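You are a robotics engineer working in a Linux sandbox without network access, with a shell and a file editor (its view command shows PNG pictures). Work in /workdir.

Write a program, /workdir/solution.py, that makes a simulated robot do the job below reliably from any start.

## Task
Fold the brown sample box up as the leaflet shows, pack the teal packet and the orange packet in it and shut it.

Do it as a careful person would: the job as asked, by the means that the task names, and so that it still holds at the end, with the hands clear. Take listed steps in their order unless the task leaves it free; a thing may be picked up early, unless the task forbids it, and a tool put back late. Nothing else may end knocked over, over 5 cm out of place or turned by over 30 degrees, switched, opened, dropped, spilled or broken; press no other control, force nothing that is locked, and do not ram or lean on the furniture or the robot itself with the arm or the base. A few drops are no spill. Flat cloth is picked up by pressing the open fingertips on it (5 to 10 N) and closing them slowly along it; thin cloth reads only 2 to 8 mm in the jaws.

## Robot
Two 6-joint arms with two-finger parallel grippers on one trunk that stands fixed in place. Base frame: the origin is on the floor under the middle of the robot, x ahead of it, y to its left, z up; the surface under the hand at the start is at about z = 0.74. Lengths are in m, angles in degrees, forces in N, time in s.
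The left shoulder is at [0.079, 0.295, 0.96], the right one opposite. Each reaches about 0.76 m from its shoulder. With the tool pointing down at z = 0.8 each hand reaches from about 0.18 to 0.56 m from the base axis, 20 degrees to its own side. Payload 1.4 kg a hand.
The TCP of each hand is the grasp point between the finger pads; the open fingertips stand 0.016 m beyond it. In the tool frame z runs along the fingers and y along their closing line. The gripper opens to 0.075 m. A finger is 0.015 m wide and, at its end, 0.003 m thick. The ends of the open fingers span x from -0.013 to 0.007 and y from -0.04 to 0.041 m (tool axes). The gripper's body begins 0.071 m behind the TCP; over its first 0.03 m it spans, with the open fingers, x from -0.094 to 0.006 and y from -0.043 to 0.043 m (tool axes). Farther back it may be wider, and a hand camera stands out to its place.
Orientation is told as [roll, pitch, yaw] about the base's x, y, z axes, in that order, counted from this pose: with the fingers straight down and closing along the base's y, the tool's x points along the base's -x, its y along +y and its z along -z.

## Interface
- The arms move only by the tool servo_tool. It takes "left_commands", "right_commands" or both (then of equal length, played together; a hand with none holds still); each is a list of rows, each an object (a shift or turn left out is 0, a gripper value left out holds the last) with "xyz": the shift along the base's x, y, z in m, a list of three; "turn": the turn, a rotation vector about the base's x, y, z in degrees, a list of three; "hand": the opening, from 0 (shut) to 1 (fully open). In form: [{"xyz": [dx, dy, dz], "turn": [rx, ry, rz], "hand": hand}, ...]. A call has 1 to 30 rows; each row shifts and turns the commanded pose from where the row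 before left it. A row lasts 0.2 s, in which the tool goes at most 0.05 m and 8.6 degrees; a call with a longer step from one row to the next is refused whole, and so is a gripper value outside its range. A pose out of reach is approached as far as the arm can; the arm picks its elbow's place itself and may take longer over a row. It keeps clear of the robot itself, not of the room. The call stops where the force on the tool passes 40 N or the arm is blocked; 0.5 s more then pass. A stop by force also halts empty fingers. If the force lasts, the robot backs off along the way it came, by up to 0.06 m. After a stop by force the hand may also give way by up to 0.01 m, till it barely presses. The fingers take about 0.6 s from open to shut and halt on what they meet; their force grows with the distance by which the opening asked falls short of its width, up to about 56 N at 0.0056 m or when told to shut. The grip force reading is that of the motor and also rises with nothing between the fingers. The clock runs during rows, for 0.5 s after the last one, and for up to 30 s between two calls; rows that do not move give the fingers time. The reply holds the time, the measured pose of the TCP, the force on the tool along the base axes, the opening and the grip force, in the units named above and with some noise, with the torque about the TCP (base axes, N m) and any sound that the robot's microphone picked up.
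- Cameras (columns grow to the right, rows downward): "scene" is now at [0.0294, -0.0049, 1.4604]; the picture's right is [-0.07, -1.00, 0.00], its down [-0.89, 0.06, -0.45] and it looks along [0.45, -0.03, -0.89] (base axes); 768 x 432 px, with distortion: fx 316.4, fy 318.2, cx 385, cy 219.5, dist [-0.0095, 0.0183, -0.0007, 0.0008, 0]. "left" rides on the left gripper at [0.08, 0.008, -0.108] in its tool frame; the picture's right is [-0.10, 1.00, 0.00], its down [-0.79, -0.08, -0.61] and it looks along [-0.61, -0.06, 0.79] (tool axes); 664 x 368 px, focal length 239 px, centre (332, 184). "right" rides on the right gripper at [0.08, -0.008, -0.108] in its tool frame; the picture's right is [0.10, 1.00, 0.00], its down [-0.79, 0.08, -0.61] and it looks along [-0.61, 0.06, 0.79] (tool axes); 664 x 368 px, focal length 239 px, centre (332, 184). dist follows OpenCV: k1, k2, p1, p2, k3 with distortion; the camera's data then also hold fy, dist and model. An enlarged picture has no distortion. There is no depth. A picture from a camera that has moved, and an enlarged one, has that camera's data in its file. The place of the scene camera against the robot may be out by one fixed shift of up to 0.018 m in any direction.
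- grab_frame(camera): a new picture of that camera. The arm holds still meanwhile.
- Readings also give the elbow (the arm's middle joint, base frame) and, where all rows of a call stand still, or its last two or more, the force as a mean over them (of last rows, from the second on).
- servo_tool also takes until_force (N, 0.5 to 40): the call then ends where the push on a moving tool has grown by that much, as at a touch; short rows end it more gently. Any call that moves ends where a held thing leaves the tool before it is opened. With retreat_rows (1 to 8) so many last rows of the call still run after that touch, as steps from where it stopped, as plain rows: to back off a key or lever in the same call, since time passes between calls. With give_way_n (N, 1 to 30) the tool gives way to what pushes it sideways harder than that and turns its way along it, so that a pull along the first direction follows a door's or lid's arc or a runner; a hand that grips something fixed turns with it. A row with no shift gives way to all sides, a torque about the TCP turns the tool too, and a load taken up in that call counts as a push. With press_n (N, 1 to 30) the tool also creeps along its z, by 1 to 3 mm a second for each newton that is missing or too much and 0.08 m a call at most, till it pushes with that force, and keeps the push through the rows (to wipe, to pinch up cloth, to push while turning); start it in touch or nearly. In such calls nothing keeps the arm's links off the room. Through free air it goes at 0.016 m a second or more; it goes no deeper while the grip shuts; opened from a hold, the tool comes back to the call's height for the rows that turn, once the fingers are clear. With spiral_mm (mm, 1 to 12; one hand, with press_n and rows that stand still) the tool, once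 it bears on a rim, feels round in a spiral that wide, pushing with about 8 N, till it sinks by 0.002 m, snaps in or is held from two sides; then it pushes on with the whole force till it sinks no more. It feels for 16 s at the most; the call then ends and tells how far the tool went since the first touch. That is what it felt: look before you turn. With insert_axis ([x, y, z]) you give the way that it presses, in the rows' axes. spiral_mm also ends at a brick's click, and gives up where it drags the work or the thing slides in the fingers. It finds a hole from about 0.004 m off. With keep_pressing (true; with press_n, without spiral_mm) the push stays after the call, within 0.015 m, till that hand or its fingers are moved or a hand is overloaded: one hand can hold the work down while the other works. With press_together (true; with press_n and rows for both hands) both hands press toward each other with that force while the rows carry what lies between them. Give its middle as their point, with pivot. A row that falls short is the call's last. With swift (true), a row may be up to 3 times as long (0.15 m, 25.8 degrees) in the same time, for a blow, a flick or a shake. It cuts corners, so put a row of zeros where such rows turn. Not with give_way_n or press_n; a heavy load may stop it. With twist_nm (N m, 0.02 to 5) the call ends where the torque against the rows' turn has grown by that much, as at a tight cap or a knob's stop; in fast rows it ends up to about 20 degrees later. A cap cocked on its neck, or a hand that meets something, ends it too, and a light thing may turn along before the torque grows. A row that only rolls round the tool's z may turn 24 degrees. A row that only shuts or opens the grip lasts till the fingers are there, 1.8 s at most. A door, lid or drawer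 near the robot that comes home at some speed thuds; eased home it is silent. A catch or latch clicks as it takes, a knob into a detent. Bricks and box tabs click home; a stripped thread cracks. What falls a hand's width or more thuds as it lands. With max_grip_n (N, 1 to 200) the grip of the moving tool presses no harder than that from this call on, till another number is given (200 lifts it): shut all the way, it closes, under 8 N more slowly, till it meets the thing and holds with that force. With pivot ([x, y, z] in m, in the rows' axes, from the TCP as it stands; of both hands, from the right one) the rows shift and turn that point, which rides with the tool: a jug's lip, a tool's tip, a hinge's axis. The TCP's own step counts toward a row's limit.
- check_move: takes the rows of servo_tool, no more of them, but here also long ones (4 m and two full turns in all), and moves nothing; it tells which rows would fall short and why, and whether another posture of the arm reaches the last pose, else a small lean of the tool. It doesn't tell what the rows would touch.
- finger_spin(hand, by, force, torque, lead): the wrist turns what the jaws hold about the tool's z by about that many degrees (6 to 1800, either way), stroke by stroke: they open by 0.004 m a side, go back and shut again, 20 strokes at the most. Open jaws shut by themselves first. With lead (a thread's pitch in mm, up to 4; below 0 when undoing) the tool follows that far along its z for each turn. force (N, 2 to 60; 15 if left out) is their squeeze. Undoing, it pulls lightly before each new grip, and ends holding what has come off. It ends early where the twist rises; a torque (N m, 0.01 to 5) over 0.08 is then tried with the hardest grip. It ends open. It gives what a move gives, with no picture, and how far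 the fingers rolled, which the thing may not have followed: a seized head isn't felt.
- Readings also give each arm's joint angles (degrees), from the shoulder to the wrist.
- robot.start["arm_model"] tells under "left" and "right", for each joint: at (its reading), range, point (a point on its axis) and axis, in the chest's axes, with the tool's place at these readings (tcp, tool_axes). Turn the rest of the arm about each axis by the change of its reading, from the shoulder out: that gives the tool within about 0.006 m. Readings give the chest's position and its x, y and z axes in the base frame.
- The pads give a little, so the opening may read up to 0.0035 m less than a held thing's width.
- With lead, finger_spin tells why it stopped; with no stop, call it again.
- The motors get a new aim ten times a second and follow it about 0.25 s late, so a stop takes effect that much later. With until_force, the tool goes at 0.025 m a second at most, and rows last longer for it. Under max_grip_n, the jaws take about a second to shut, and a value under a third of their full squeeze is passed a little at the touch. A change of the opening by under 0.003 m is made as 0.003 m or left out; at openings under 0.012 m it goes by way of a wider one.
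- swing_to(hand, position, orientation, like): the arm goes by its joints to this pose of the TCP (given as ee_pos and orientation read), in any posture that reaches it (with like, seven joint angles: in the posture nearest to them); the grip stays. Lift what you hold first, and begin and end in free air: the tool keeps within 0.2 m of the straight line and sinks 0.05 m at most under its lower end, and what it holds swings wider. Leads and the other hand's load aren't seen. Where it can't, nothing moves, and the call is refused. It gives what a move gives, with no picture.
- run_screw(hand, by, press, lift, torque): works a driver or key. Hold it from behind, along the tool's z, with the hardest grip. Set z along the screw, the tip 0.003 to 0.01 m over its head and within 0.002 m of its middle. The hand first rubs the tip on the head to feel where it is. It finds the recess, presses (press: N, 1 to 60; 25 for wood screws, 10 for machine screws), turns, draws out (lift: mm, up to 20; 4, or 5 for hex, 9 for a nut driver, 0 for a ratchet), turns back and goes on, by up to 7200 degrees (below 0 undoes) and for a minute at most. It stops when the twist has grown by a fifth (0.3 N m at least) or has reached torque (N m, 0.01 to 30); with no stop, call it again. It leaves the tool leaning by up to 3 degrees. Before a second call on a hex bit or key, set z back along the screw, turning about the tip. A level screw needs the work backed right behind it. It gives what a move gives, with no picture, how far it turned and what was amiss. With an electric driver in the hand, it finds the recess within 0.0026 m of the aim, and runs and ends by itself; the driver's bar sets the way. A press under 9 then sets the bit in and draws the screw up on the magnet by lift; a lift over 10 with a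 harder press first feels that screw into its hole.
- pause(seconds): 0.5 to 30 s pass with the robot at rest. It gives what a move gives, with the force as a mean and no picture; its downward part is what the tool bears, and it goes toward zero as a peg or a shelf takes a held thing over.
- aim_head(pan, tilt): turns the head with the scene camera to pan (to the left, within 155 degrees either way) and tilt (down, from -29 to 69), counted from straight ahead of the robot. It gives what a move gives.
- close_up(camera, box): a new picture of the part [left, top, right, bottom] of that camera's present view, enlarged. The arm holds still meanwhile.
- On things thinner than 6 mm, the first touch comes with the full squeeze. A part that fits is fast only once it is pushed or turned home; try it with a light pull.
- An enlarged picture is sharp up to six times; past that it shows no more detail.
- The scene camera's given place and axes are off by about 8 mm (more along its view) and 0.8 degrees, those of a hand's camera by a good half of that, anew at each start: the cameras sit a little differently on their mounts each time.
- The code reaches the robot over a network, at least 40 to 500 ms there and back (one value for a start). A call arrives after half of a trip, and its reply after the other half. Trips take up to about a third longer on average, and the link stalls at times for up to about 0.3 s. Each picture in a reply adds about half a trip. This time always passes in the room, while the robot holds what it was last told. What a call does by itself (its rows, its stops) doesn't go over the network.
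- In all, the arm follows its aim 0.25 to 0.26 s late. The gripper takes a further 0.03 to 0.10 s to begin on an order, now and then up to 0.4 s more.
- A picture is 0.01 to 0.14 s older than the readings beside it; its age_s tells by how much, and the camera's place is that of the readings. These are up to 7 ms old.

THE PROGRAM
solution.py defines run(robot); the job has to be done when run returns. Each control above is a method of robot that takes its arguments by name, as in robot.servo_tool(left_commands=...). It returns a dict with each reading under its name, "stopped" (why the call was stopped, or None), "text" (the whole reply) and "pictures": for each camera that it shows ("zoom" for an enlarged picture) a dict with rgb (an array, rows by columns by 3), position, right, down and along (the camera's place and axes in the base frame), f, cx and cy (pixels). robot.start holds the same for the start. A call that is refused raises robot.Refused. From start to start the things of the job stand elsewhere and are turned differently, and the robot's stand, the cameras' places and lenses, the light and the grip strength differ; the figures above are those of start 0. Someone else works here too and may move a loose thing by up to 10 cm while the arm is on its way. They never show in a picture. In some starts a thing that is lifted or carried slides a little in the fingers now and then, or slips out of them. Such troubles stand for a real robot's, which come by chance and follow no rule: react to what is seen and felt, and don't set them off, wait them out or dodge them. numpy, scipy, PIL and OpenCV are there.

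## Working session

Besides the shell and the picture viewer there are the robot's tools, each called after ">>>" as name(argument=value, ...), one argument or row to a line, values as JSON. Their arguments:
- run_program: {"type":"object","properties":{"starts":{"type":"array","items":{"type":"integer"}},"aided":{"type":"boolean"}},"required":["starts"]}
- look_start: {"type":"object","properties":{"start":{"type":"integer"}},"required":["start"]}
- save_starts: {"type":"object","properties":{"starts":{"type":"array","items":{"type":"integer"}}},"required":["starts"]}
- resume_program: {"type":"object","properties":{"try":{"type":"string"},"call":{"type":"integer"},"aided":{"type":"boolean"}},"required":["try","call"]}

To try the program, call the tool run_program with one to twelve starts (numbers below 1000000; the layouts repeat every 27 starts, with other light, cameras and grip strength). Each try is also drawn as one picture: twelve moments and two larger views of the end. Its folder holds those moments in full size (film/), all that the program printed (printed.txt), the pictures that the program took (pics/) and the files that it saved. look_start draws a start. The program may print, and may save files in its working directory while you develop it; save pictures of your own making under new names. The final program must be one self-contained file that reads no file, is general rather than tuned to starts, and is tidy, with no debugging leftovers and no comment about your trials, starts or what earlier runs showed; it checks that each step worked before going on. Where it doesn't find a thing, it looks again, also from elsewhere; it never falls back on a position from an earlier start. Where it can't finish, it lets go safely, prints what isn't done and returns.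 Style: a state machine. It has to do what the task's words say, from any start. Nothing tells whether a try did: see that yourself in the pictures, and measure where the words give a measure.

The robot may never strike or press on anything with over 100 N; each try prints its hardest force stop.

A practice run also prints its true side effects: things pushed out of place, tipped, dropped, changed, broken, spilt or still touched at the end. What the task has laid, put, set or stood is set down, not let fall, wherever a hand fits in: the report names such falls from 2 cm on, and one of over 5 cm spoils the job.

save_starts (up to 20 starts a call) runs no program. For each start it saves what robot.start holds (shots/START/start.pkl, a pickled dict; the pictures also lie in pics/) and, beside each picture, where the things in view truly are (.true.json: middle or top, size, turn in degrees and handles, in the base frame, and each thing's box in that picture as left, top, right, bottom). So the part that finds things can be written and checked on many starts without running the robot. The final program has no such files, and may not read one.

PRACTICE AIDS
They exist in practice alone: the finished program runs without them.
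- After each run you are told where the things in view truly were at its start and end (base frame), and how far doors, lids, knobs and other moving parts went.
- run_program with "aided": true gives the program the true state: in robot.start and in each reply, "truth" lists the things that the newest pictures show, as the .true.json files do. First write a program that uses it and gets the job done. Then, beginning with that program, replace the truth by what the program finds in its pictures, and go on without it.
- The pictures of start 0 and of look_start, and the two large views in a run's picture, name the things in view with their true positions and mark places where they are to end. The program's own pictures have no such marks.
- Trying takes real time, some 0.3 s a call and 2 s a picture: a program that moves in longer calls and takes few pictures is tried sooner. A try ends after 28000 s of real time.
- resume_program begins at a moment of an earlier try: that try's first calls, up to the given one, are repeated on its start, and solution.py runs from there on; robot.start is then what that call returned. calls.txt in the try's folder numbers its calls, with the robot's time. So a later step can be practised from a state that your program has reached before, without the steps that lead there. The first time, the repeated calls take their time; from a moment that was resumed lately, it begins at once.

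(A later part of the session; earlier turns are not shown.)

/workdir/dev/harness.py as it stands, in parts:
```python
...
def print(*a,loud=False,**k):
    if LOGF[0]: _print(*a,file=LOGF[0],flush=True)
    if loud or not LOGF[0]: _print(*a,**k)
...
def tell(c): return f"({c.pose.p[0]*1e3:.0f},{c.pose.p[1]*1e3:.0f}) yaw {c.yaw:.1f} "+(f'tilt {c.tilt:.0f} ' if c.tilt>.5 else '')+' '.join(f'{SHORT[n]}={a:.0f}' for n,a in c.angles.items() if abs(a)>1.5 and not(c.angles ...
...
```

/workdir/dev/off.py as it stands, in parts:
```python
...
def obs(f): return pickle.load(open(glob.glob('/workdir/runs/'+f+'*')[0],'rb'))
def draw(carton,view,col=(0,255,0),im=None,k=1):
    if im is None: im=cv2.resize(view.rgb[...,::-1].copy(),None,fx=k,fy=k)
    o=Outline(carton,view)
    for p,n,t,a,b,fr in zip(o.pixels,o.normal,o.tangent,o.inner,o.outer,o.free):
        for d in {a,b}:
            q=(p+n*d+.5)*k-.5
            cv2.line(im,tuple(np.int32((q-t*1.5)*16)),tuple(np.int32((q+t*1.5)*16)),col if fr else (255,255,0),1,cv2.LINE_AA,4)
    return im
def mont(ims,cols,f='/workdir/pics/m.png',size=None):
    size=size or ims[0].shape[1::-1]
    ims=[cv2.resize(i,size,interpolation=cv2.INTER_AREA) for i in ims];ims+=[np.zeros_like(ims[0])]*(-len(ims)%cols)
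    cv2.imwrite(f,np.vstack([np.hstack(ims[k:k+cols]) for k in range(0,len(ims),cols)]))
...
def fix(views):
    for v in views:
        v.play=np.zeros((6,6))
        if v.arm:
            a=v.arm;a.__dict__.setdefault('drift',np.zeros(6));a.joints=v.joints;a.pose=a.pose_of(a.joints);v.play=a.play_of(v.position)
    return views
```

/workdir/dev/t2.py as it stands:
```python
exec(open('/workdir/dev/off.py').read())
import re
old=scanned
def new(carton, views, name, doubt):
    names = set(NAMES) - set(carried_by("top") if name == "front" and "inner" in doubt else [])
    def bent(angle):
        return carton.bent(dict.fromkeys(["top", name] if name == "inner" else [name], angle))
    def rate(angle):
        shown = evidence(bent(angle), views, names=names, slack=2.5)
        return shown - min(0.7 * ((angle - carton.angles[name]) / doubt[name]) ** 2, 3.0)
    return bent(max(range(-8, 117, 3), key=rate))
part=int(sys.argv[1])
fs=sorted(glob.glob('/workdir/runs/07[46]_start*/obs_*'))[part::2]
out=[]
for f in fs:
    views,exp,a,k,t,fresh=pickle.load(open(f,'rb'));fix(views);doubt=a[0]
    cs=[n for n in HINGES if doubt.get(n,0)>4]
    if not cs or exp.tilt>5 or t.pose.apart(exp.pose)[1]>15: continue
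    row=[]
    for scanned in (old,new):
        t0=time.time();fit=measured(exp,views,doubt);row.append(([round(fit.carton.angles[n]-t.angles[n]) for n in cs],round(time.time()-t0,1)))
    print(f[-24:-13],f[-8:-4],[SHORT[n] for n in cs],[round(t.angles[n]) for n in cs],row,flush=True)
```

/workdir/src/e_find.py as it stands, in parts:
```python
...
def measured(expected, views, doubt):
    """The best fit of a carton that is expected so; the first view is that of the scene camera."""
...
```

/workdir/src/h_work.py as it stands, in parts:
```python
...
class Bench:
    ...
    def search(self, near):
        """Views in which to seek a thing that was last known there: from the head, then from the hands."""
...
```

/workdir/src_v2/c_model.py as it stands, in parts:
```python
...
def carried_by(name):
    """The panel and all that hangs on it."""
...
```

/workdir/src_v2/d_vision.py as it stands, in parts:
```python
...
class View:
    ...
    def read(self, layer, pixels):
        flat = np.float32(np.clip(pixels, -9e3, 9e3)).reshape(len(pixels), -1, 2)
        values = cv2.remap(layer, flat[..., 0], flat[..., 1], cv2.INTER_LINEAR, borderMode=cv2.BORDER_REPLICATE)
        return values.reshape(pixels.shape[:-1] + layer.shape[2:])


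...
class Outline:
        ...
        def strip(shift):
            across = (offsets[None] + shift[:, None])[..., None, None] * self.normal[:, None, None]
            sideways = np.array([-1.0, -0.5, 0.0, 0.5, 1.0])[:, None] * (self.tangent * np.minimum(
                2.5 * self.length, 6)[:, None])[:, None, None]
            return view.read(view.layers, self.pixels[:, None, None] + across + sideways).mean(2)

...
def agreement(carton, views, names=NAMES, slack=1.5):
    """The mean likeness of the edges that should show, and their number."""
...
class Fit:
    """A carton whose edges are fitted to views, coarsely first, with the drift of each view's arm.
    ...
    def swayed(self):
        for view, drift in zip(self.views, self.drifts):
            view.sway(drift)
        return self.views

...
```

```bash
cd /workdir; python3 - <<'E'
import re,glob
for f in sorted(glob.glob('runs/07[346]_start*/log.txt')):
    L=open(f).read().split('\n')
    for i,l in enumerate(L):
        if re.match(r'=== .* shut ',l):
            out=[re.search(r'\(.*yaw \S+',l)[0]]
            for x in L[i+1:]:
                if x.startswith('==='): out.append('-> '+re.sub(r' w[+-]=\d+','',x.split(' ',4)[4]));break
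                if 'insist' in x: out.append(re.sub(r' w[+-]=\d+','',x.split('insist')[1]))
                m=re.search(r'moved (\S+).* b=(\d+/\d+) l=(\d+/\d+)',x)
                if m and len(out)==1: out.append(f'mv{m[1]} b{m[2]} l{m[3]}')
            print(f[5:-8].replace('_start','/'),' '.join(out)[:190])
E
cat /tmp/t2_*.txt | python3 -c "
import sys,re
n=0;E=[[],[]]
for l in sys.stdin:
    a=eval(l[l.index('[(['):]);n+=1
    for k in(0,1): E[k]+= [abs(x) for x in a[k][0]]
    if max(abs(x) for k in(0,1) for x in a[k][0])>7 and 'i' not in l.split('[')[1]: print(l.strip())
import numpy as np
print(n,[np.mean(e) for e in E])"
```

```text
073/1 (416,8) yaw 149.0 mv14,3 b85/86 l59/57  [13.  3. -7.] lead 20 (432,36) yaw 156.5 b=84 l=58 fl=126 -> finish (434,34) yaw 156.9 b=87 l=92 fl=88
073/14 (431,-38) yaw 149.0 mv14,2 b87/88 l59/57  [ 4.  2. -3.] lead 20 (451,-11) yaw 153.7 b=82 l=57 fl=123 -> press_home (451,-15) yaw 154.4 b=87 l=87 fl=91
073/2 (425,-168) yaw -166.1 mv19,1 b90/88 l56/57  [  1.  -6. -11.] lead 20 (420,-138) yaw -163.7 b=83 l=63 fl=107 -> shut (412,-116) yaw -166.2 b=63 l=54 fl=49
073/2 (412,-116) yaw -166.2 mv7,0 b76/50 l39/46  [  6. -14. -10.] lead 20 (416,-102) yaw -169.0 b=84 l=68 fl=90 -> press_home (413,-96) yaw -167.7 b=87 l=90 fl=89
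073/3 (393,-116) yaw -150.6 mv13,2 b92/90 l57/58  [-1.  1. -7.] lead 20 (384,-99) yaw -154.5 b=87 l=59 fl=117 -> press_home (383,-97) yaw -156.4 b=87 l=86 fl=92
073/4 (386,-109) yaw -147.4 mv15,3 b92/90 l56/57  [ 0. -2. -5.] lead 20 (373,-81) yaw -151.3 b=84 l=60 fl=120 -> press_home (361,-82) yaw -153.9 b=87 l=88 fl=90
073/5 (367,-82) yaw -149.3 mv14,2 b91/90 l57/58  [-3. -1. -7.] lead 20 (352,-66) yaw -153.2 b=88 l=60 fl=121 -> press_home (349,-64) yaw -152.7 b=87 l=87 fl=91
073/7 (377,-111) yaw -150.7 mv17,3 b88/86 l58/58  [ 1.  3. -6.] lead 20 (364,-83) yaw -156.5 b=83 l=61 fl=121 -> press_home (367,-82) yaw -158.4 b=87 l=85 fl=92
074/33 (364,18) yaw -29.0 mv11,1 b92/90 l56/56  [ 1. -1. -5.] lead 20 (353,-8) yaw -24.2 b=88 l=56 fl=126 -> press_home (355,-10) yaw -22.6 b=86 l=84 fl=93
074/36 (380,-104) yaw 150.0 mv12,2 b89/90 l58/56  [ 6.  0. -3.] lead 20 (394,-82) yaw 155.3 s+=91 s-=89 f=89 t=90 i=90 b=89 l=51 fl=124 -> press_home (396,-79) yaw 155.2 s+=91 s-=89 f=89 t=90 i=90 
074/37 (368,-67) yaw -149.0 mv18,1 b89/88 l55/56  [-0. -3. -7.] lead 20 (349,-42) yaw -151.4 b=86 l=60 fl=121 -> press_home (346,-40) yaw -152.7 b=87 l=90 fl=89
074/38 (389,-119) yaw -59.5 mv14,0 b92/90 l60/60  [-5.  3. -1.] lead 20 (383,-135) yaw -29.5 b=89 l=58 fl=119 -> press_home (383,-137) yaw -29.5 b=87 l=91 fl=88
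074/39 (383,-52) yaw -30.0 mv21,2 b85/84 l56/57 -> recover (373,-71) yaw -28.2 b=84 l=57 fl=51
074/39 (353,-106) yaw -23.5 -> recover (353,-106) yaw -23.5 b=46 l=40 fl=51
074/40 (414,-23) yaw -148.0 mv10,2 b92/90 l59/60  [-2.  1. -3.] lead 17 (407,-7) yaw -152.4 b=86 l=58 fl=120 -> press_home (398,-9) yaw -153.1 b=87 l=88 fl=90
074/47 (384,-156) yaw 179.3 mv15,0 b87/86 l54/54 -> recover (383,-141) yaw 179.3 b=86 l=54 fl=54
074/50 (375,-68) yaw -165.0 mv13,3 b92/90 l53/54  [-1.  1. -3.] lead 17 (372,-41) yaw -172.7 b=88 l=52 fl=120 -> press_home (371,-40) yaw -174.1 b=87 l=86 fl=92
074/53 (380,-30) yaw -166.0 mv16,4 b89/88 l57/57  [-3.  1. -1.] lead 16 (371,-1) yaw -173.1 b=88 l=54 fl=129 -> press_home (369,2) yaw -174.3 b=87 l=90 fl=90
076/16 (375,-83) yaw -149.8 mv15,1 b91/90 l56/57  [ 1.  1. -6.] lead 20 (361,-59) yaw -154.5 b=86 l=60 fl=124 -> press_home (363,-58) yaw -156.2 b=87 l=87 fl=91
076/17 (369,-44) yaw -28.0 mv14,2 b91/90 l58/58  [-1. -2. -1.] lead 20 (360,-101) yaw -28.6 b=87 l=52 fl=116 -> press_home (358,-102) yaw -28.1 b=87 l=91 fl=88
076/18 (380,-120) yaw -165.0 mv19,3 b89/87 l54/55  [ 3. -2. -7.] lead 20 (371,-81) yaw -167.5 b=83 l=56 fl=124 -> recover (361,-37) yaw -173.1 b=56 l=42 fl=51
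076/18 (361,-37) yaw -173.0 mv13,1 b90/88 l57/57  [ 8. -2. -7.] lead 20 (358,-9) yaw -166.6 b=83 l=60 fl=118 -> shut (348,17) yaw -165.0 b=61 l=51 fl=58
076/18 (348,17) yaw -165.0 mv0,0 b56/51 l52/46  [ 3.  0. -4.] lead 20 (340,39) yaw -162.1 b=84 l=64 fl=123 -> press_home (341,40) yaw -162.6 b=87 l=89 fl=90
076/19 (383,-67) yaw -30.0 mv19,4 b89/88 l55/56  [-2.  1. -2.] lead 18 (364,-107) yaw -20.4 b=80 l=52 fl=122 -> press_home (359,-96) yaw -19.4 b=88 l=96 fl=84
076/21 (381,-22) yaw -30.0 mv18,5 b91/89 l55/56  [-2.  1. -5.] lead 20 (367,-55) yaw -21.8 b=85 l=54 fl=122 -> shut (356,-77) yaw -19.2 b=62 l=50 fl=66
076/21 (356,-77) yaw -19.2 mv22,1 b81/81 l62/61  [-1. -1. -3.] lead 16 (339,-110) yaw -21.1 b=83 l=64 fl=126 -> press_home (338,-112) yaw -21.1 b=87 l=85 fl=92
076/24 (384,29) yaw -153.0 mv14,3 b90/89 l56/57  [-1.  3. -4.] lead 19 (376,52) yaw -158.9 b=88 l=55 fl=125 -> press_home (374,55) yaw -160.7 b=87 l=86 fl=92
076/62 (399,-17) yaw -41.0 mv23,2 b88/87 l54/54  [-2. -1. -5.] lead 20 (377,-70) yaw -11.5 b=85 l=48 fl=127 -> press_home (369,-63) yaw -9.8 b=87 l=93 fl=87
076/69 (387,-160) yaw -151.5 mv11,2 b92/90 l57/57  [-1.  4. -6.] lead 20 (376,-142) yaw -159.6 b=85 l=58 fl=117 -> shut (364,-109) yaw -161.5 b=60 l=50 fl=50
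076/69 (364,-109) yaw -161.5 mv18,0 b83/51 l28/45  [ 2.  1. -8.] lead 20 (346,-99) yaw -163.3 b=83 l=66 fl=109 -> press_home (346,-102) yaw -163.8 b=87 l=87 fl=91
076_start21 0988 ['l'] [50] [([36], 1.7), ([-22], 2.1)]
074_start53 0103 ['s-'] [85] [([12], 0.5), ([12], 0.7)]
074_start53 0168 ['s+'] [50] [([-8], 0.7), ([-8], 1.0)]
076_start18 0925 ['l'] [42] [([47], 1.6), ([-27], 1.5)]
076_start18 0981 ['l'] [51] [([-24], 1.2), ([-24], 1.2)]
281 [np.float64(1.7209302325581395), np.float64(1.5880398671096345)]
```

```bash
cd /workdir; sleep 100; pgrep -f t2.py; cat /tmp/t2_*.txt | python3 -c "
import sys,re
n=0;E=[[],[]]
for l in sys.stdin:
    a=eval(l[l.index('[(['):]);n+=1
    for k in(0,1): E[k]+= [abs(x) for x in a[k][0]]
    if max(abs(x) for k in(0,1) for x in a[k][0])>7 and 'i' not in l.split('[')[1]: print(l.strip())
import numpy as np
print(n,[np.mean(e) for e in E])"; grep -B8 -A1 "\[142\]" runs/076_start21/log.txt | cut -c1-160;  grep -B6 -A1 "\[103\]" runs/074_start53/log.txt | cut -c1-160
cat > dev/t1.py <<'E'
exec(open('/workdir/dev/off.py').read())
ims=[]
for o in('076_start21/obs_0142','074_start53/obs_0103'):
    views,e,(doubt,),info,t,fresh=obs(o);fix(views)
    print(doubt,tell(e),'|',tell(t))
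    fit=measured(e,views,doubt);print(tell(fit.carton),fit.match,fit.count,fit.evidence)
    for a in (75,80,85,90,95,100,105):
        f=Fit(fit.carton.bent({'side-':a}),views,{"shift": (0.015, 0.015, 0), "turn": (0, 0, 6), "drift": 1.0},(5,3,2,1.5,1.5));print(a,round(f.evidence,1),[np.round(agreement(f.carton,[v],names=carried_by('side-')),2) for v in views])
    fit.swayed()
    ims+=[draw(fit.carton,v) for v in views]
mont(ims,3,size=(640,360))
E
python3 dev/t1.py
```

```text
11652
11654
076_start21 0988 ['l'] [50] [([36], 1.7), ([-22], 2.1)]
076_start62 0091 ['s+'] [52] [([3], 0.8), ([8], 1.0)]
076_start66 0366 ['f'] [50] [([50], 0.5), ([-2], 0.7)]
076_start69 0945 ['l'] [50] [([-23], 0.7), ([-23], 0.9)]
076_start69 0975 ['b', 'l'] [79, 59] [([1, 39], 1.0), ([3, 1], 1.3)]
074_start53 0103 ['s-'] [85] [([12], 0.5), ([12], 0.7)]
074_start53 0168 ['s+'] [50] [([-8], 0.7), ([-8], 1.0)]
076_start18 0925 ['l'] [42] [([47], 1.6), ([-27], 1.5)]
076_start18 0981 ['l'] [51] [([-24], 1.2), ([-24], 1.2)]
076_start21 0142 ['s-'] [85] [([15], 0.6), ([15], 0.9)]
076_start22 0185 ['s-'] [84] [([9], 0.6), ([9], 0.9)]
403 [np.float64(2.591928251121076), np.float64(2.5493273542600896)]
 [97] pinch left side- (23, 0, 20, -1)
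 [101] look m=0.46/511 moved 1,0 err 1.3 0.6 0.3 l[,2,-2,,3] r[1,0,2]
 [115] look m=0.42/509 moved 9,0 err 2.1 1.3 0.1 s+=35/43 s-=49/48 l[-2,,0,-5] r[5,2,4]
 [118] look m=0.43/508 moved 1,0 err 1.7 0.4 0.2 s+=43/43 l[,1,-2,,5] r[-1,,1,-1]
=== 118 t=183 real=220 square_side (423,-59) yaw -107.9 s+=43 s-=48
 [118] pinch left side- (28, 0, 30, -1)
 [123] look m=0.46/506 moved 0,0 err 1.6 0.4 0.3 l[2,2,0] r[4,3,3]
 [135] held 60 (425,-66) yaw -108.7 s+=43 s-=143 fe-=-13 be-=-14
 [142] look m=0.44/386 moved 4,1 err 1.6 0.5 0.3 s-=101/85 l[,,1,-10,,-9] r[,0,,0,-1]
=== 142 t=272 real=321 square_side (421,-63) yaw -109.3 s+=43 s-=85
 [142] carry to [ 0.42 -0.06] -90
 [142] pinch right side+ (29, 0, 0, 1)
 [146] look m=0.49/501 moved 0,0 err 1.6 0.1 0.4 s-=101/85 l[,2,,0,-1] r[4,0,1]
 [77] look m=0.46/418 moved 4,1 err 0.5 7.3 1.3 s-=48/50 r[1,1,0]
=== 77 t=139 real=169 turn_round (447,-65) yaw 84.1 s-=50
=== 77 t=139 real=169 square_side (447,-65) yaw 84.1 s-=50
 [77] pinch right side- (28, 0, -30, 1)
 [82] look m=0.50/427 moved 0,0 err 0.5 7.2 1.3 r[,1,-1,,0]
 [96] held 60 (446,-61) yaw 84.2 s-=143 fe-=-13 be-=-14
 [103] look m=0.47/316 moved 3,1 err 0.8 7.1 1.3 s-=97/85 r[,7,,7,-6]
=== 103 t=231 real=299 turn_round (444,-63) yaw 84.9 s-=85
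 [103] carry to [ 0.44  -0.048] 175
 [103] pinch right side- (23, 0, 0, 1)
 [108] look m=0.43/356 moved 0,0 err 0.7 7.2 1.3 r[,2,,2,-1]
{'side-': 8} (424,-59) yaw -107.6 s+=43 s-=86 | (421,-63) yaw -109.3 s+=43 s-=85
(422,-63) yaw -109.0 s+=43 s-=101 0.43859381815649534 385.6413247714723 103.58087585929877
75 100.3 [array([0., 0.]), array([ 0.33, 42.58]), array([0., 0.])]
80 104.7 [array([0., 0.]), array([ 0.43, 42.01]), array([0., 0.])]
85 107.2 [array([0., 0.]), array([ 0.46, 41.44]), array([0., 0.])]
90 105.0 [array([0., 0.]), array([ 0.42, 40.9 ]), array([0., 0.])]
95 99.2 [array([0., 0.]), array([ 0.31, 40.54]), array([0., 0.])]
100 95.1 [array([0., 0.]), array([ 0.22, 50.23]), array([0., 0.])]
105 94.1 [array([0., 0.]), array([ 0.22, 50.23]), array([0., 0.])]
{'side-': 8} (447,-58) yaw 85.4 s-=86 | (444,-63) yaw 84.9 s-=85
(444,-56) yaw 86.1 s-=97 0.4659189379861984 315.5509108574029 93.37749042150024
75 80.2 [array([0., 0.]), array([0., 0.]), array([ 0.26, 44.27])]
80 82.9 [array([0., 0.]), array([0., 0.]), array([ 0.29, 43.77])]
85 83.7 [array([0., 0.]), array([0., 0.]), array([ 0.31, 43.38])]
90 81.3 [array([0., 0.]), array([0., 0.]), array([ 0.26, 42.96])]
95 90.5 [array([0., 0.]), array([0., 0.]), array([ 0.43, 51.44])]
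100 91.7 [array([0., 0.]), array([0., 0.]), array([ 0.45, 51.42])]
105 90.1 [array([0., 0.]), array([0., 0.]), array([ 0.4 , 51.58])]
```

View /workdir/pics/m.png

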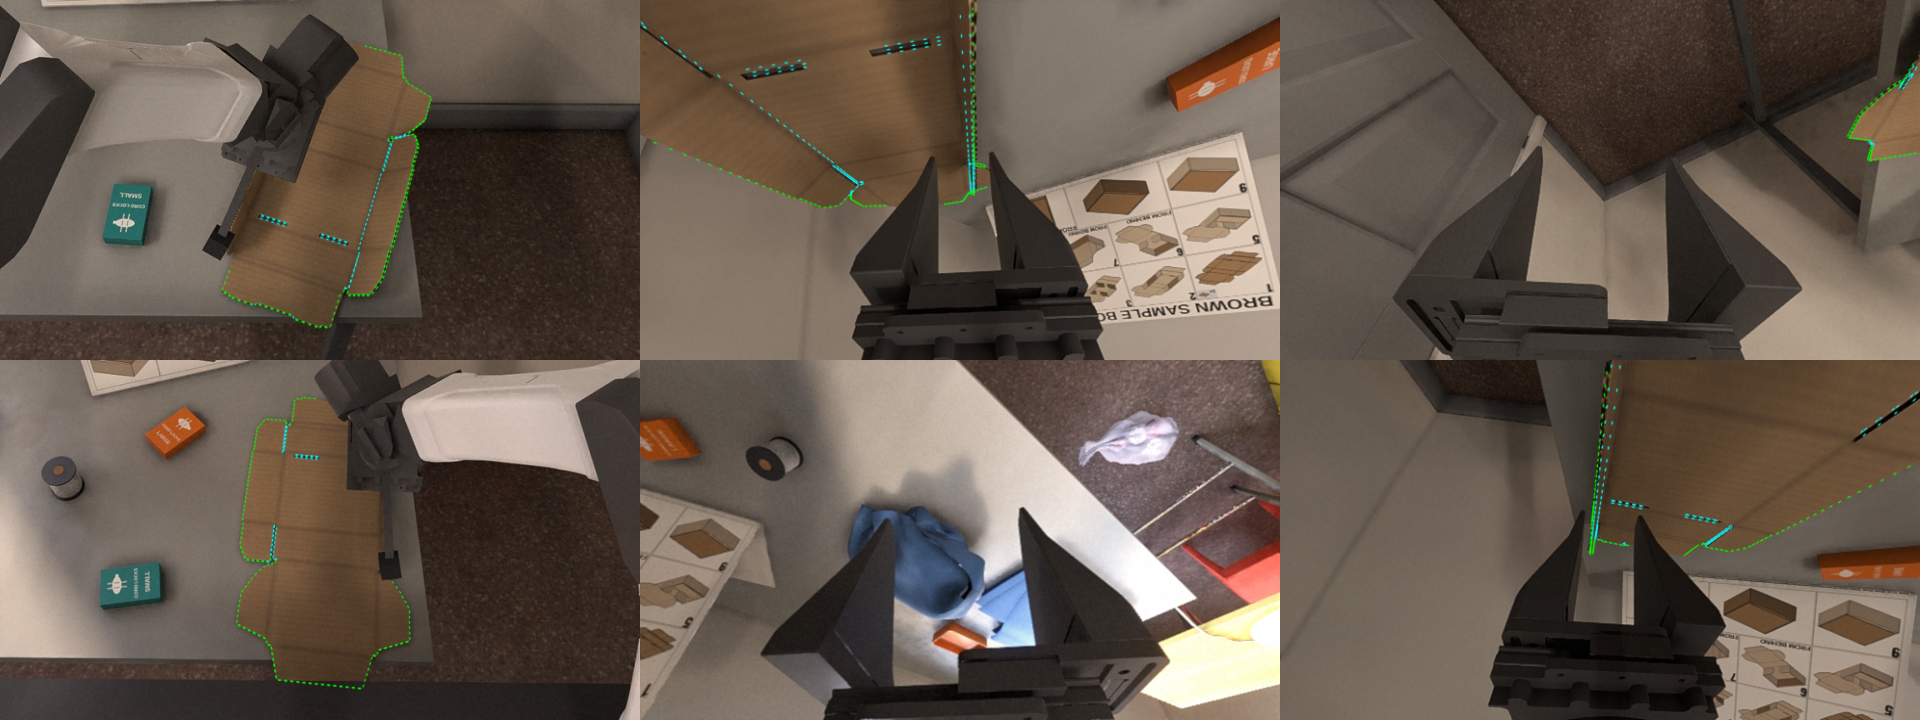

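```bash
pkill -f t2.py; cd /workdir; wc -l src/*.py; cat src/a_head.py src/b_arm.py src/c_model.py
```

```text
   106 src/a_head.py
   232 src/b_arm.py
   152 src/c_model.py
   280 src/d_vision.py
   174 src/e_find.py
   299 src/f_rig.py
   169 src/g_plan.py
   327 src/h_work.py
   736 src/i_job.py
  2475 total
import itertools
import math
import re
from collections import Counter
from contextlib import suppress

import cv2
import numpy as np
from scipy.optimize import least_squares
from scipy.spatial import ConvexHull, cKDTree
from scipy.spatial.distance import cdist
from scipy.spatial.transform import Rotation

ACROSS, ALONG, UP = np.eye(3)
TABLE = 0.74
MM = 0.001


class Trouble(Exception):
    """A step did not go as planned."""


# ---------------------------------------------------------------- geometry

def unit(v):
    v = np.asarray(v, float)
    return v / np.linalg.norm(v)


def capped(v, most):
    return v * min(1.0, most / (np.linalg.norm(v) + 1e-9))


def twist(vector):
    return cv2.Rodrigues(np.array(vector, float))[0]


def twist_of(R):
    return Rotation.from_matrix(R).as_rotvec()


def turn(axis, degrees):
    return twist(unit(axis) * np.radians(degrees))


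def heading(v):
    return np.degrees(np.arctan2(v[1], v[0]))


def toward(degrees):
    return turn(UP, degrees)[:, 0]


def wrap(degrees):
    return (degrees + 180.0) % 360.0 - 180.0


def axes(z, y):
    """Tool axes with the fingers along z, closing as nearly along y as can be."""
    z = unit(z)
    y = unit(y - z * (z @ np.asarray(y, float)))
    return np.column_stack([np.cross(y, z), y, z])


def steps(start, end, size):
    """Even steps of at most that size, with both ends."""
    return np.linspace(start, end, 1 + max(1, math.ceil(np.abs(np.subtract(end, start)).max() / size)))


class Pose:
    """A place with axes, or the rigid motion that leads there."""

    def __init__(self, p=(0, 0, 0), R=np.eye(3)):
        self.p, self.R = np.array(p, float), np.array(R, float)

    @classmethod
    def about(cls, point, axis, degrees):
        R = turn(axis, degrees)
        return cls(point - R @ point, R)

    def __call__(self, points):
        return np.asarray(points) @ self.R.T + self.p

    def __matmul__(self, other):
        return Pose(self(other.p), self.R @ other.R)

    def __add__(self, shift):
        return Pose(self.p + shift, self.R)

    def inverse(self):
        return Pose(-self.p @ self.R, self.R.T)

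    def back(self, distance):
        return self + -distance * self.R[:, 2]

    def apart(self, other):
        """Distance (m) and angle (degrees) to another pose."""
        cosine = ((self.R * other.R).sum() - 1) / 2
        return np.linalg.norm(self.p - other.p), math.degrees(math.acos(min(1.0, max(-1.0, cosine))))

    def line_to(self, other, size=8 * MM):
        """Poses along the straight way to another, without this one."""
        distance, angle = self.apart(other)
        spin = twist_of(other.R @ self.R.T)
        return [Pose(self.p + (other.p - self.p) * t, twist(spin * t) @ self.R)
                for t in steps(0, 1, 1 / max(distance / size, angle / 4, 1))[1:]]


# ---------------------------------------------------------------- the arms

UPPER_ARM, FOREARM, WRIST, ELBOW_SET = 0.264, 0.25225, 0.074, 103.755
WRIST_IN_TOOL = np.array([-0.044, 0.0, -0.16625])
LOWEST = np.array([-120, -88, 14, -88, -88, -118.0])
HIGHEST = np.array([120, 118, 175, 88, 88, 118.0])
INSIDE = np.array([0.5, 0.5, 11, 0.5, 0.5, 0.5])
DRAWING_IN = np.array([0, -0.49, 1, -0.51, 0, 0])
FRICTION_LAG = np.array([0.25, 0.85, 0.55, 0.5, 0.5, 0.35])
GREATEST_LAG = 2.8
LINK_RADII = np.array([42, 46, 60, 72, 56, 46, 42, 42, 50, 44, 36, 40, 40]) * MM
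BALL = np.array([unit(v) for v in itertools.product((-1, 0, 1), repeat=3) if any(v)])
TIP = 16 * MM
WIDE = 75 * MM


class Solid:
    """A convex piece of the hand, from rectangles (z, x from, x to, y from, y to) in mm along the tool."""

    def __init__(self, *sections):
        self.corners = np.array([[x, y, z] for z, x0, x1, y0, y1 in sections
                                 for x in (x0, x1) for y in (y0, y1)]) * MM
        self.planes = np.unique(ConvexHull(self.corners).equations.round(6), axis=0)
        self.skin = np.unique(np.vstack([steps(a, b, 12 * MM) for a, b in itertools.combinations(self.corners, 2)
                                         if (np.abs(np.array([a, b]) @ self.planes[:, :3].T + self.planes[:, 3])
                                             < 1e-5).all(0).sum() > 1]).round(4), axis=0)

    def gap(self, points):
        return (self.planes[:, :3] @ points.T + self.planes[:, 3:]).max(0).min(initial=1.0)


FINGER = [Solid((16, -5, 7, 0, 3), (-19, -38, 7, 0, 15.7)), Solid((-19, -38, 7, 0, 15.7), (-71, -94, 7, 0, 35))]
BODY = [Solid((-71, -94, 6, -43, 43), (-101, -94, 6, -43, 43)),
        Solid((-101, -94, -12, -31, 31), (-118, -94, -12, -31, 31)),
        Solid((-118, -75, -13, -31, 31), (-200, -75, -13, -31, 31)),
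        Solid((-90, 62, 100, -24, 24), (-130, 62, 100, -24, 24)),
        Solid((-105, -13, 70, -16, 16), (-130, -13, 70, -16, 16))]
FINGER_SKIN, BODY_SKIN = (np.vstack([solid.skin for solid in solids]) for solids in (FINGER, BODY))


def hand_skin(pose, opening):
    finger = FINGER_SKIN + [0, opening / 2, 0]
    return pose(np.vstack([finger, finger * [1, -1, 1], BODY_SKIN]))


def hand_gaps(pose, opening, points):
    """How far the points keep from the fingers and from the rest of the hand."""
    local = (points - pose.p) @ pose.R
    local = local[(np.abs(local - [0, 0, -0.09]) < [0.14, 0.11, 0.15]).all(1)]
    beside = np.column_stack([local[:, 0], np.abs(local[:, 1]) - opening / 2, local[:, 2]])
    return min(solid.gap(beside) for solid in FINGER), min(solid.gap(local) for solid in BODY)


def tips_at(point, R):
    """The tool pose that has the middle of the fingertips at the point."""
    return Pose(point, R).back(TIP)


def spare(joints):
    """Degrees left to the nearest joint limit, or millimetres to a stretch at which forces read far too high."""
    if joints is None:
        return -99.0
    return min((joints - LOWEST).min(), (HIGHEST - joints).min(), 64.5 * math.radians(joints[2] - LOWEST[2]) ** 2 - 3.5)


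def bounded(joints):
    """These joints brought inside their limits, with the arm drawn in if it is stretched."""
    return np.clip(joints + max(0.0, (LOWEST + INSIDE - joints)[2]) * DRAWING_IN, LOWEST + INSIDE, HIGHEST - INSIDE)


def rows_between(start, end):
    shift, spin = end.p - start.p, np.degrees(twist_of(end.R @ start.R.T))
    count = 1 + int(max(np.linalg.norm(shift) / 0.048, np.linalg.norm(spin) / 8.4))
    return [{"xyz": (shift / count).tolist(), "turn": (spin / count).tolist()} for _ in range(count)]


class Arm:
    """One arm: its kinematics, the errors found in its readings, and what it was last told.

    Joints (degrees) are azimuth, shoulder, elbow, wrist pitch, wrist side and roll, as they read.
    Poses are true ones unless they are called read.
    """

    def __init__(self, name, reply):
        self.name = name
        self.side = 1 if name == "left" else -1
        self.foot = np.array([0.06, 0.3 * self.side, 0.96])
        self.errors, self.drift = np.zeros(6), np.zeros(6)
        self.mount = Pose()
        self.edges = np.array([-FRICTION_LAG, FRICTION_LAG])
        self.take(reply)
        self.opening = min(self.width, WIDE)
        self.holds = False
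        self.mishaps = []
        self.forget_aim()

    def take(self, reply):
        turned = Rotation.from_euler("xyz", reply[self.name + "_orientation"], degrees=True).as_matrix()
        self.read = Pose(reply[self.name + "_ee_pos"], turned @ np.diag([-1.0, 1.0, -1.0]))
        self.joints = self.solve(self.read, stretch=True)
        self.pose = self.pose_of(self.joints)
        self.width = reply[self.name + "_gripper_width"]

    def forget_aim(self):
        self.aim, self.wanted, self.way = self.read, self.joints, np.zeros(6)

    @property
    def goal(self):
        return self.pose_of(self.wanted)

    def chain(self, joints):
        """Elbow, end of the forearm, wrist centre and tool pose."""
        azimuth, shoulder, elbow, pitch, side, roll = np.radians(joints)
        ahead = np.array([math.cos(azimuth), math.sin(azimuth), 0.0])
        left = np.array([-ahead[1], ahead[0], 0.0])

        def rising(angle):
            return ahead * math.cos(angle) + UP * math.sin(angle)

        slope = math.pi / 2 - shoulder - elbow - pitch
        first = self.foot + 0.02 * ahead + UPPER_ARM * rising(math.pi / 2 - shoulder)
        second = first + FOREARM * rising(math.radians(ELBOW_SET) - shoulder - elbow)
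        centre = second + WRIST * rising(slope)
        z = rising(slope) * math.cos(side) + left * math.sin(side)
        x, y = rising(slope - math.pi / 2), left * math.cos(side) - rising(slope) * math.sin(side)
        R = np.array([x * math.cos(roll) + y * math.sin(roll), y * math.cos(roll) - x * math.sin(roll), z]).T
        return first, second, centre, Pose(centre - R @ WRIST_IN_TOOL, R)

    def solve(self, pose, stretch=False):
        """The joints for a read pose, or None where it is too far."""
        w = pose(WRIST_IN_TOOL) - self.foot
        azimuth = math.atan2(w[1], w[0])
        ahead = np.array([math.cos(azimuth), math.sin(azimuth), 0.0])
        x, y, z = pose.R.T
        side = math.asin(min(1.0, max(-1.0, z[1] * ahead[0] - z[0] * ahead[1])))
        slope = math.atan2(z[2], z @ ahead)
        slope -= 2 * math.pi * (slope > math.pi / 2)
        out, high = w @ ahead - 0.02 - WRIST * math.cos(slope), w[2] - WRIST * math.sin(slope)
        span = math.hypot(out, high)
        cosine = (UPPER_ARM ** 2 + span ** 2 - FOREARM ** 2) / (2 * UPPER_ARM * span)
        if cosine > 1 and not stretch:
            return None
        upper = math.atan2(high, out) + math.acos(min(1.0, cosine))
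        fore = math.atan2(high - UPPER_ARM * math.sin(upper), out - UPPER_ARM * math.cos(upper))
        plain = ahead * math.sin(slope) - UP * math.cos(slope)
        set_off = math.radians(ELBOW_SET - 90)
        return np.degrees([azimuth, math.pi / 2 - upper, set_off + upper - fore, fore - set_off - slope, side,
                           math.atan2(-y @ plain, x @ plain)])

    def pose_of(self, joints):
        return self.chain(joints + self.errors + self.drift)[3]

    def joints_for(self, pose, stretch=False):
        joints = self.solve(pose, stretch)
        return None if joints is None else joints - self.errors - self.drift

    def trust(self, joints):
        """A rating that is low near the postures in which this arm has just had trouble."""
        return min((0.3 + np.abs(joints - posture).max() / 30 for posture in self.mishaps), default=2.0)

    def drifted(self, drift):
        """Note by how much the joints are off, in this posture, beyond their usual errors."""
        self.drift = drift
        self.pose = self.pose_of(self.joints)

    def play_of(self, point):
        """The shift of a point that rides on the tool, and the tool's turn, for a degree of each joint."""
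        motions = [self.pose_of(self.joints + joint) @ self.pose.inverse() for joint in np.eye(6)]
        return np.transpose([[*(motion(point) - point), *twist_of(motion.R)] for motion in motions])

    def path_through(self, poses, tolerance=0.015):
        """The joints along straight lines through the poses, or as near to them as the arm gets."""
        poses = [self.goal, *poses]
        poses = [pose for a, b in zip(poses, poses[1:]) for pose in a.line_to(b)]
        path = [bounded(self.joints_for(pose, stretch=True)) for pose in poses]
        if any(self.pose_of(joints).apart(pose)[0] > tolerance for joints, pose in zip(path, poses)):
            raise Trouble(f"the {self.name} arm cannot reach that far")
        return path

    def links(self, joints):
        """Points along the middle of the arm, from above the elbow to the motor that stands out from the wrist."""
        elbow, end, centre, _ = self.chain(joints + self.errors + self.drift)
        square = turn(toward(joints[0] + 90), -90)
        knee = elbow + (end - elbow) * 0.14 + square @ (end - elbow) * 0.17
        motor = centre + square @ (centre - end)
        return np.vstack([np.linspace(self.foot, elbow, 6)[3:], np.linspace(knee, end, 6),
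                          np.linspace(end, centre, 3)[1:], np.linspace(centre, motor, 3)[1:]])

    def bodies(self, joints, opening):
        """The hand and forearm, each convex piece as a set of points."""
        fingers = [(solid.skin + [0, opening / 2, 0]) * [1, s, 1] for solid in FINGER for s in (1, -1)]
        pose, balls = self.pose_of(joints), self.links(joints)[:, None] + LINK_RADII[:, None, None] * BALL
        return [pose(piece) for piece in fingers + [solid.skin for solid in BODY]] + list(np.hstack([balls[1:], balls[:-1]]))

    def rows_to(self, joints):
        """The rows (mostly one) that bring the arm to these joints, led ahead by what friction holds back."""
        self.way = np.clip(self.way + (joints - self.wanted) / 0.15, -1, 1)
        self.wanted = joints
        lead = self.edges.mean(0) + self.way * (self.edges[1] - self.edges[0]) / 2
        before, self.aim = self.aim, self.chain(np.clip(joints + lead, LOWEST, HIGHEST))[3]
        return rows_between(before, self.aim)

    def aim_before(self, rest):
        """Where the arm aims while these of its rows are still to be run."""
        aim = self.aim
        for row in rest[::-1]:
            aim = Pose(aim.p - row["xyz"], twist(-np.radians(row["turn"])) @ aim.R)
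        return aim

    def rows_back(self, rest):
        """After a stop: the rows to where the rest of the rows begin, and that rest."""
        return rows_between(self.read, self.aim_before(rest)) + rest

    def fall_short(self, rest, distance, angle):
        """Note that the row before this rest has fallen short by so much, and so will the rest."""
        aim = self.aim_before(rest)
        spin = capped(twist_of(self.read.R @ aim.R.T), math.radians(angle))
        self.aim = Pose(self.aim.p + capped(self.read.p - aim.p, distance), twist(spin) @ self.aim.R)

    def learn_lag(self):
        """In free air: note how far each joint stopped short, and turn those that went too far."""
        lag = self.solve(self.aim, stretch=True) - self.joints
        if np.abs(lag).max() > GREATEST_LAG:
            lag = lag * GREATEST_LAG / np.abs(lag).max() / 2
            self.aim = self.chain(self.joints + lag)[3]
        for edge, sign in zip(self.edges, (-1, 1)):
            sliding = self.way * sign > 0.9
            edge[sliding] = np.clip(lag, sign * FRICTION_LAG - 1.2, sign * FRICTION_LAG + 1.2)[sliding]
        short = self.wanted - self.joints
        self.way = np.where(np.abs(short) > 0.07, np.sign(short), 0.8 * self.way)

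# ---------------------------------------------------------------- the carton

HALF = 1.5 * MM


class Panel:
    """One flat part of the blank. Its outline (mm) starts and ends at its hinge."""

    def __init__(self, parent, outward, outline):
        self.parent = parent
        self.outline = np.array([[x, y, 0.0] for x, y in outline]) * MM
        self.pivot = (self.outline[0] + self.outline[-1]) / 2
        self.outward = np.array([*outward, 0.0])
        self.axis = np.cross(self.outward, UP)
        hull = cv2.convexHull(np.float32(outline))[:, 0] * MM
        along = np.roll(hull, -1, 0) - hull
        self.normals = along[:, ::-1] * [1, -1] / np.linalg.norm(along, axis=1)[:, None]
        self.offsets = (self.normals * hull).sum(1)
        low, high = self.outline.min(0), self.outline.max(0)
        grid = np.array([[x, y, 0.0] for x in steps(low[0], high[0], 7 * MM) for y in steps(low[1], high[1], 7 * MM)])
        rim = [steps(a, b, 5 * MM) for a, b in zip(self.outline, self.outline[1:])]
        self.dots = np.vstack([grid[self.covers(grid, -MM)], *rim])

    def covers(self, flat, rim=0.0):
        return (flat[:, :2] @ self.normals.T - self.offsets).max(1) < rim


def blank():
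    """The blank with x to its right, y toward the lid and the middle of the base at the origin."""
    def even(half):
        return half + [(-x, y) for x, y in half[::-1]]

    panels = {"base": Panel(None, (0, 0), even([(71.5, -61.5), (71.5, 61.5)]))}
    for s, tag in ((1, "+"), (-1, "-")):
        def sided(points):
            return [(s * x, y) for x, y in points]

        side = "side" + tag
        panels[side] = Panel("base", (s, 0), sided([(71.5, -58.3), (118.5, -58.3), (118.5, 58.3), (71.5, 58.3)]))
        panels["front ear" + tag] = Panel(side, (0, -1), sided(
            [(74.1, -58.3), (74.1, -117.6), (106.5, -117.6), (116.8, -98), (116.8, -58.3)]))
        panels["back ear" + tag] = Panel(side, (0, 1), sided(
            [(74.1, 58.3), (74.1, 114), (106.8, 114), (116.8, 94), (116.8, 58.3)]))
    panels["front"] = Panel("base", (0, -1), even([(72.6, -61.5), (72.6, -109.6)]))
    panels["top"] = Panel("front", (0, -1), even([(68.3, -109.6), (68.3, -116.5)]))
    panels["inner"] = Panel("top", (0, -1), even(
        [(65.3, -116.5), (65.3, -161.5), (56, -161.5), (54, -164.5), (23.5, -164.5), (21.5, -161.5)]))
    panels["back"] = Panel("base", (0, 1), even([(71.1, 61.5), (71.1, 109.6)]))
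    panels["lid"] = Panel("back", (0, 1), even([(67.2, 109.6), (67.2, 222.7)]))
    panels["flap"] = Panel("lid", (0, 1), even([(61.5, 222.7), (50.6, 262.3)]))
    for s, tag in ((1, "+"), (-1, "-")):
        panels["wing" + tag] = Panel("lid", (s, 0), [(s * x, y) for x, y in [
            (67.2, 115.8), (74.2, 117.4), (83.2, 123.4), (93.3, 136.4), (106.5, 160.5), (106.5, 200.7), (67.2, 216)]])
    return panels


PANELS = blank()
NAMES = list(PANELS)
HINGES = NAMES[1:]
SIDES, WINGS = ["side+", "side-"], ["wing+", "wing-"]
EARS = ["back ear-", "back ear+", "front ear-", "front ear+"]
SLOTS = [np.array([[s * 20.7, -57, 0], [s * 57, -57, 0], [s * 57, -52.4, 0], [s * 20.7, -52.4, 0]]) * MM
         for s in (1, -1)]


def carried_by(name):
    """The panel and all that hangs on it."""
    found = [name]
    for other in NAMES:
        if PANELS[other].parent in found:
            found.append(other)
    return found


class Carton:
    """Where the base lies and how far (degrees) each crease is folded."""

    def __init__(self, pose, angles=None):
        self.pose = pose
        self.angles = {**dict.fromkeys(HINGES, 0.0), **(angles or {})}
        self.frames = {"base": pose}
        for name in HINGES:
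            panel = PANELS[name]
            self.frames[name] = self.frames[panel.parent] @ Pose.about(panel.pivot, panel.axis, self.angles[name])

    @classmethod
    def lying(cls, x, y, yaw, angles=None):
        return cls(Pose([x, y, TABLE + HALF], turn(UP, yaw)), angles)

    @property
    def yaw(self):
        return heading(self.pose.R[:, 0])

    @property
    def tilt(self):
        return math.degrees(math.acos(min(1.0, self.pose.R[2, 2])))

    @property
    def gape(self):
        """How far (degrees) the lid stands above the level of the base."""
        return 180 - self.angles["back"] - self.angles["lid"]

    def bent(self, angles):
        return Carton(self.pose, {**self.angles, **angles})

    def moved(self, motion):
        return Carton(motion @ self.pose, self.angles)

    def at(self, x, y, z=0.0):
        return self.on("base", x, y, z)

    def on(self, name, x, y, z=0.0):
        """The place in the room of a point (mm) given on the flat blank."""
        return self.frames[name](np.array([x, y, z]) * MM)

    def hinge(self, name):
        """The middle and the axis of a crease in the room."""
        return self.frames[name](PANELS[name].pivot), self.frames[name].R @ PANELS[name].axis

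    def corners(self, names=NAMES):
        return np.vstack([self.frames[n](PANELS[n].outline) for n in names])

    def dots(self, names=NAMES):
        return np.vstack([self.frames[n](PANELS[n].dots) for n in names])

    def pitched(self, y, degrees):
        """Tipped about the line across the blank at y (mm); above 0 the front rises."""
        return self.moved(Pose.about(self.at(0, y), -self.pose.R[:, 0], degrees))

    def laid(self):
        return Carton.lying(*self.pose.p[:2], self.yaw, self.angles)

    def resting(self, tipped):
        """On the table with its back crease where it is: on its base, or tipped onto its back wall."""
        flat = self.laid()
        flat = flat.moved(Pose((self.at(0, 61.5) - flat.at(0, 61.5)) * [1, 1, 0]))
        return flat.pitched(61.5, self.angles["back"]) if tipped else flat


def between(start, end, share=1.0, size=20.0):
    """Cartons along the way from one to another, some millimetres or degrees apart."""
    spin = twist_of(end.pose.R @ start.pose.R.T)
    a, b = (np.array(list(carton.angles.values())) for carton in (start, end))
    distance, angle = start.pose.apart(end.pose)
    span = max(distance / MM / 2, angle, np.abs(b - a).max(), 1.0)
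    return [Carton(Pose(start.pose.p + (end.pose.p - start.pose.p) * t, twist(spin * t) @ start.pose.R),
                   dict(zip(HINGES, a + (b - a) * t))) for t in steps(0, share, size / span)]


def through(cartons, size=20.0):
    return cartons[:1] + [c for a, b in zip(cartons, cartons[1:]) for c in between(a, b, size=size)[1:]]
```

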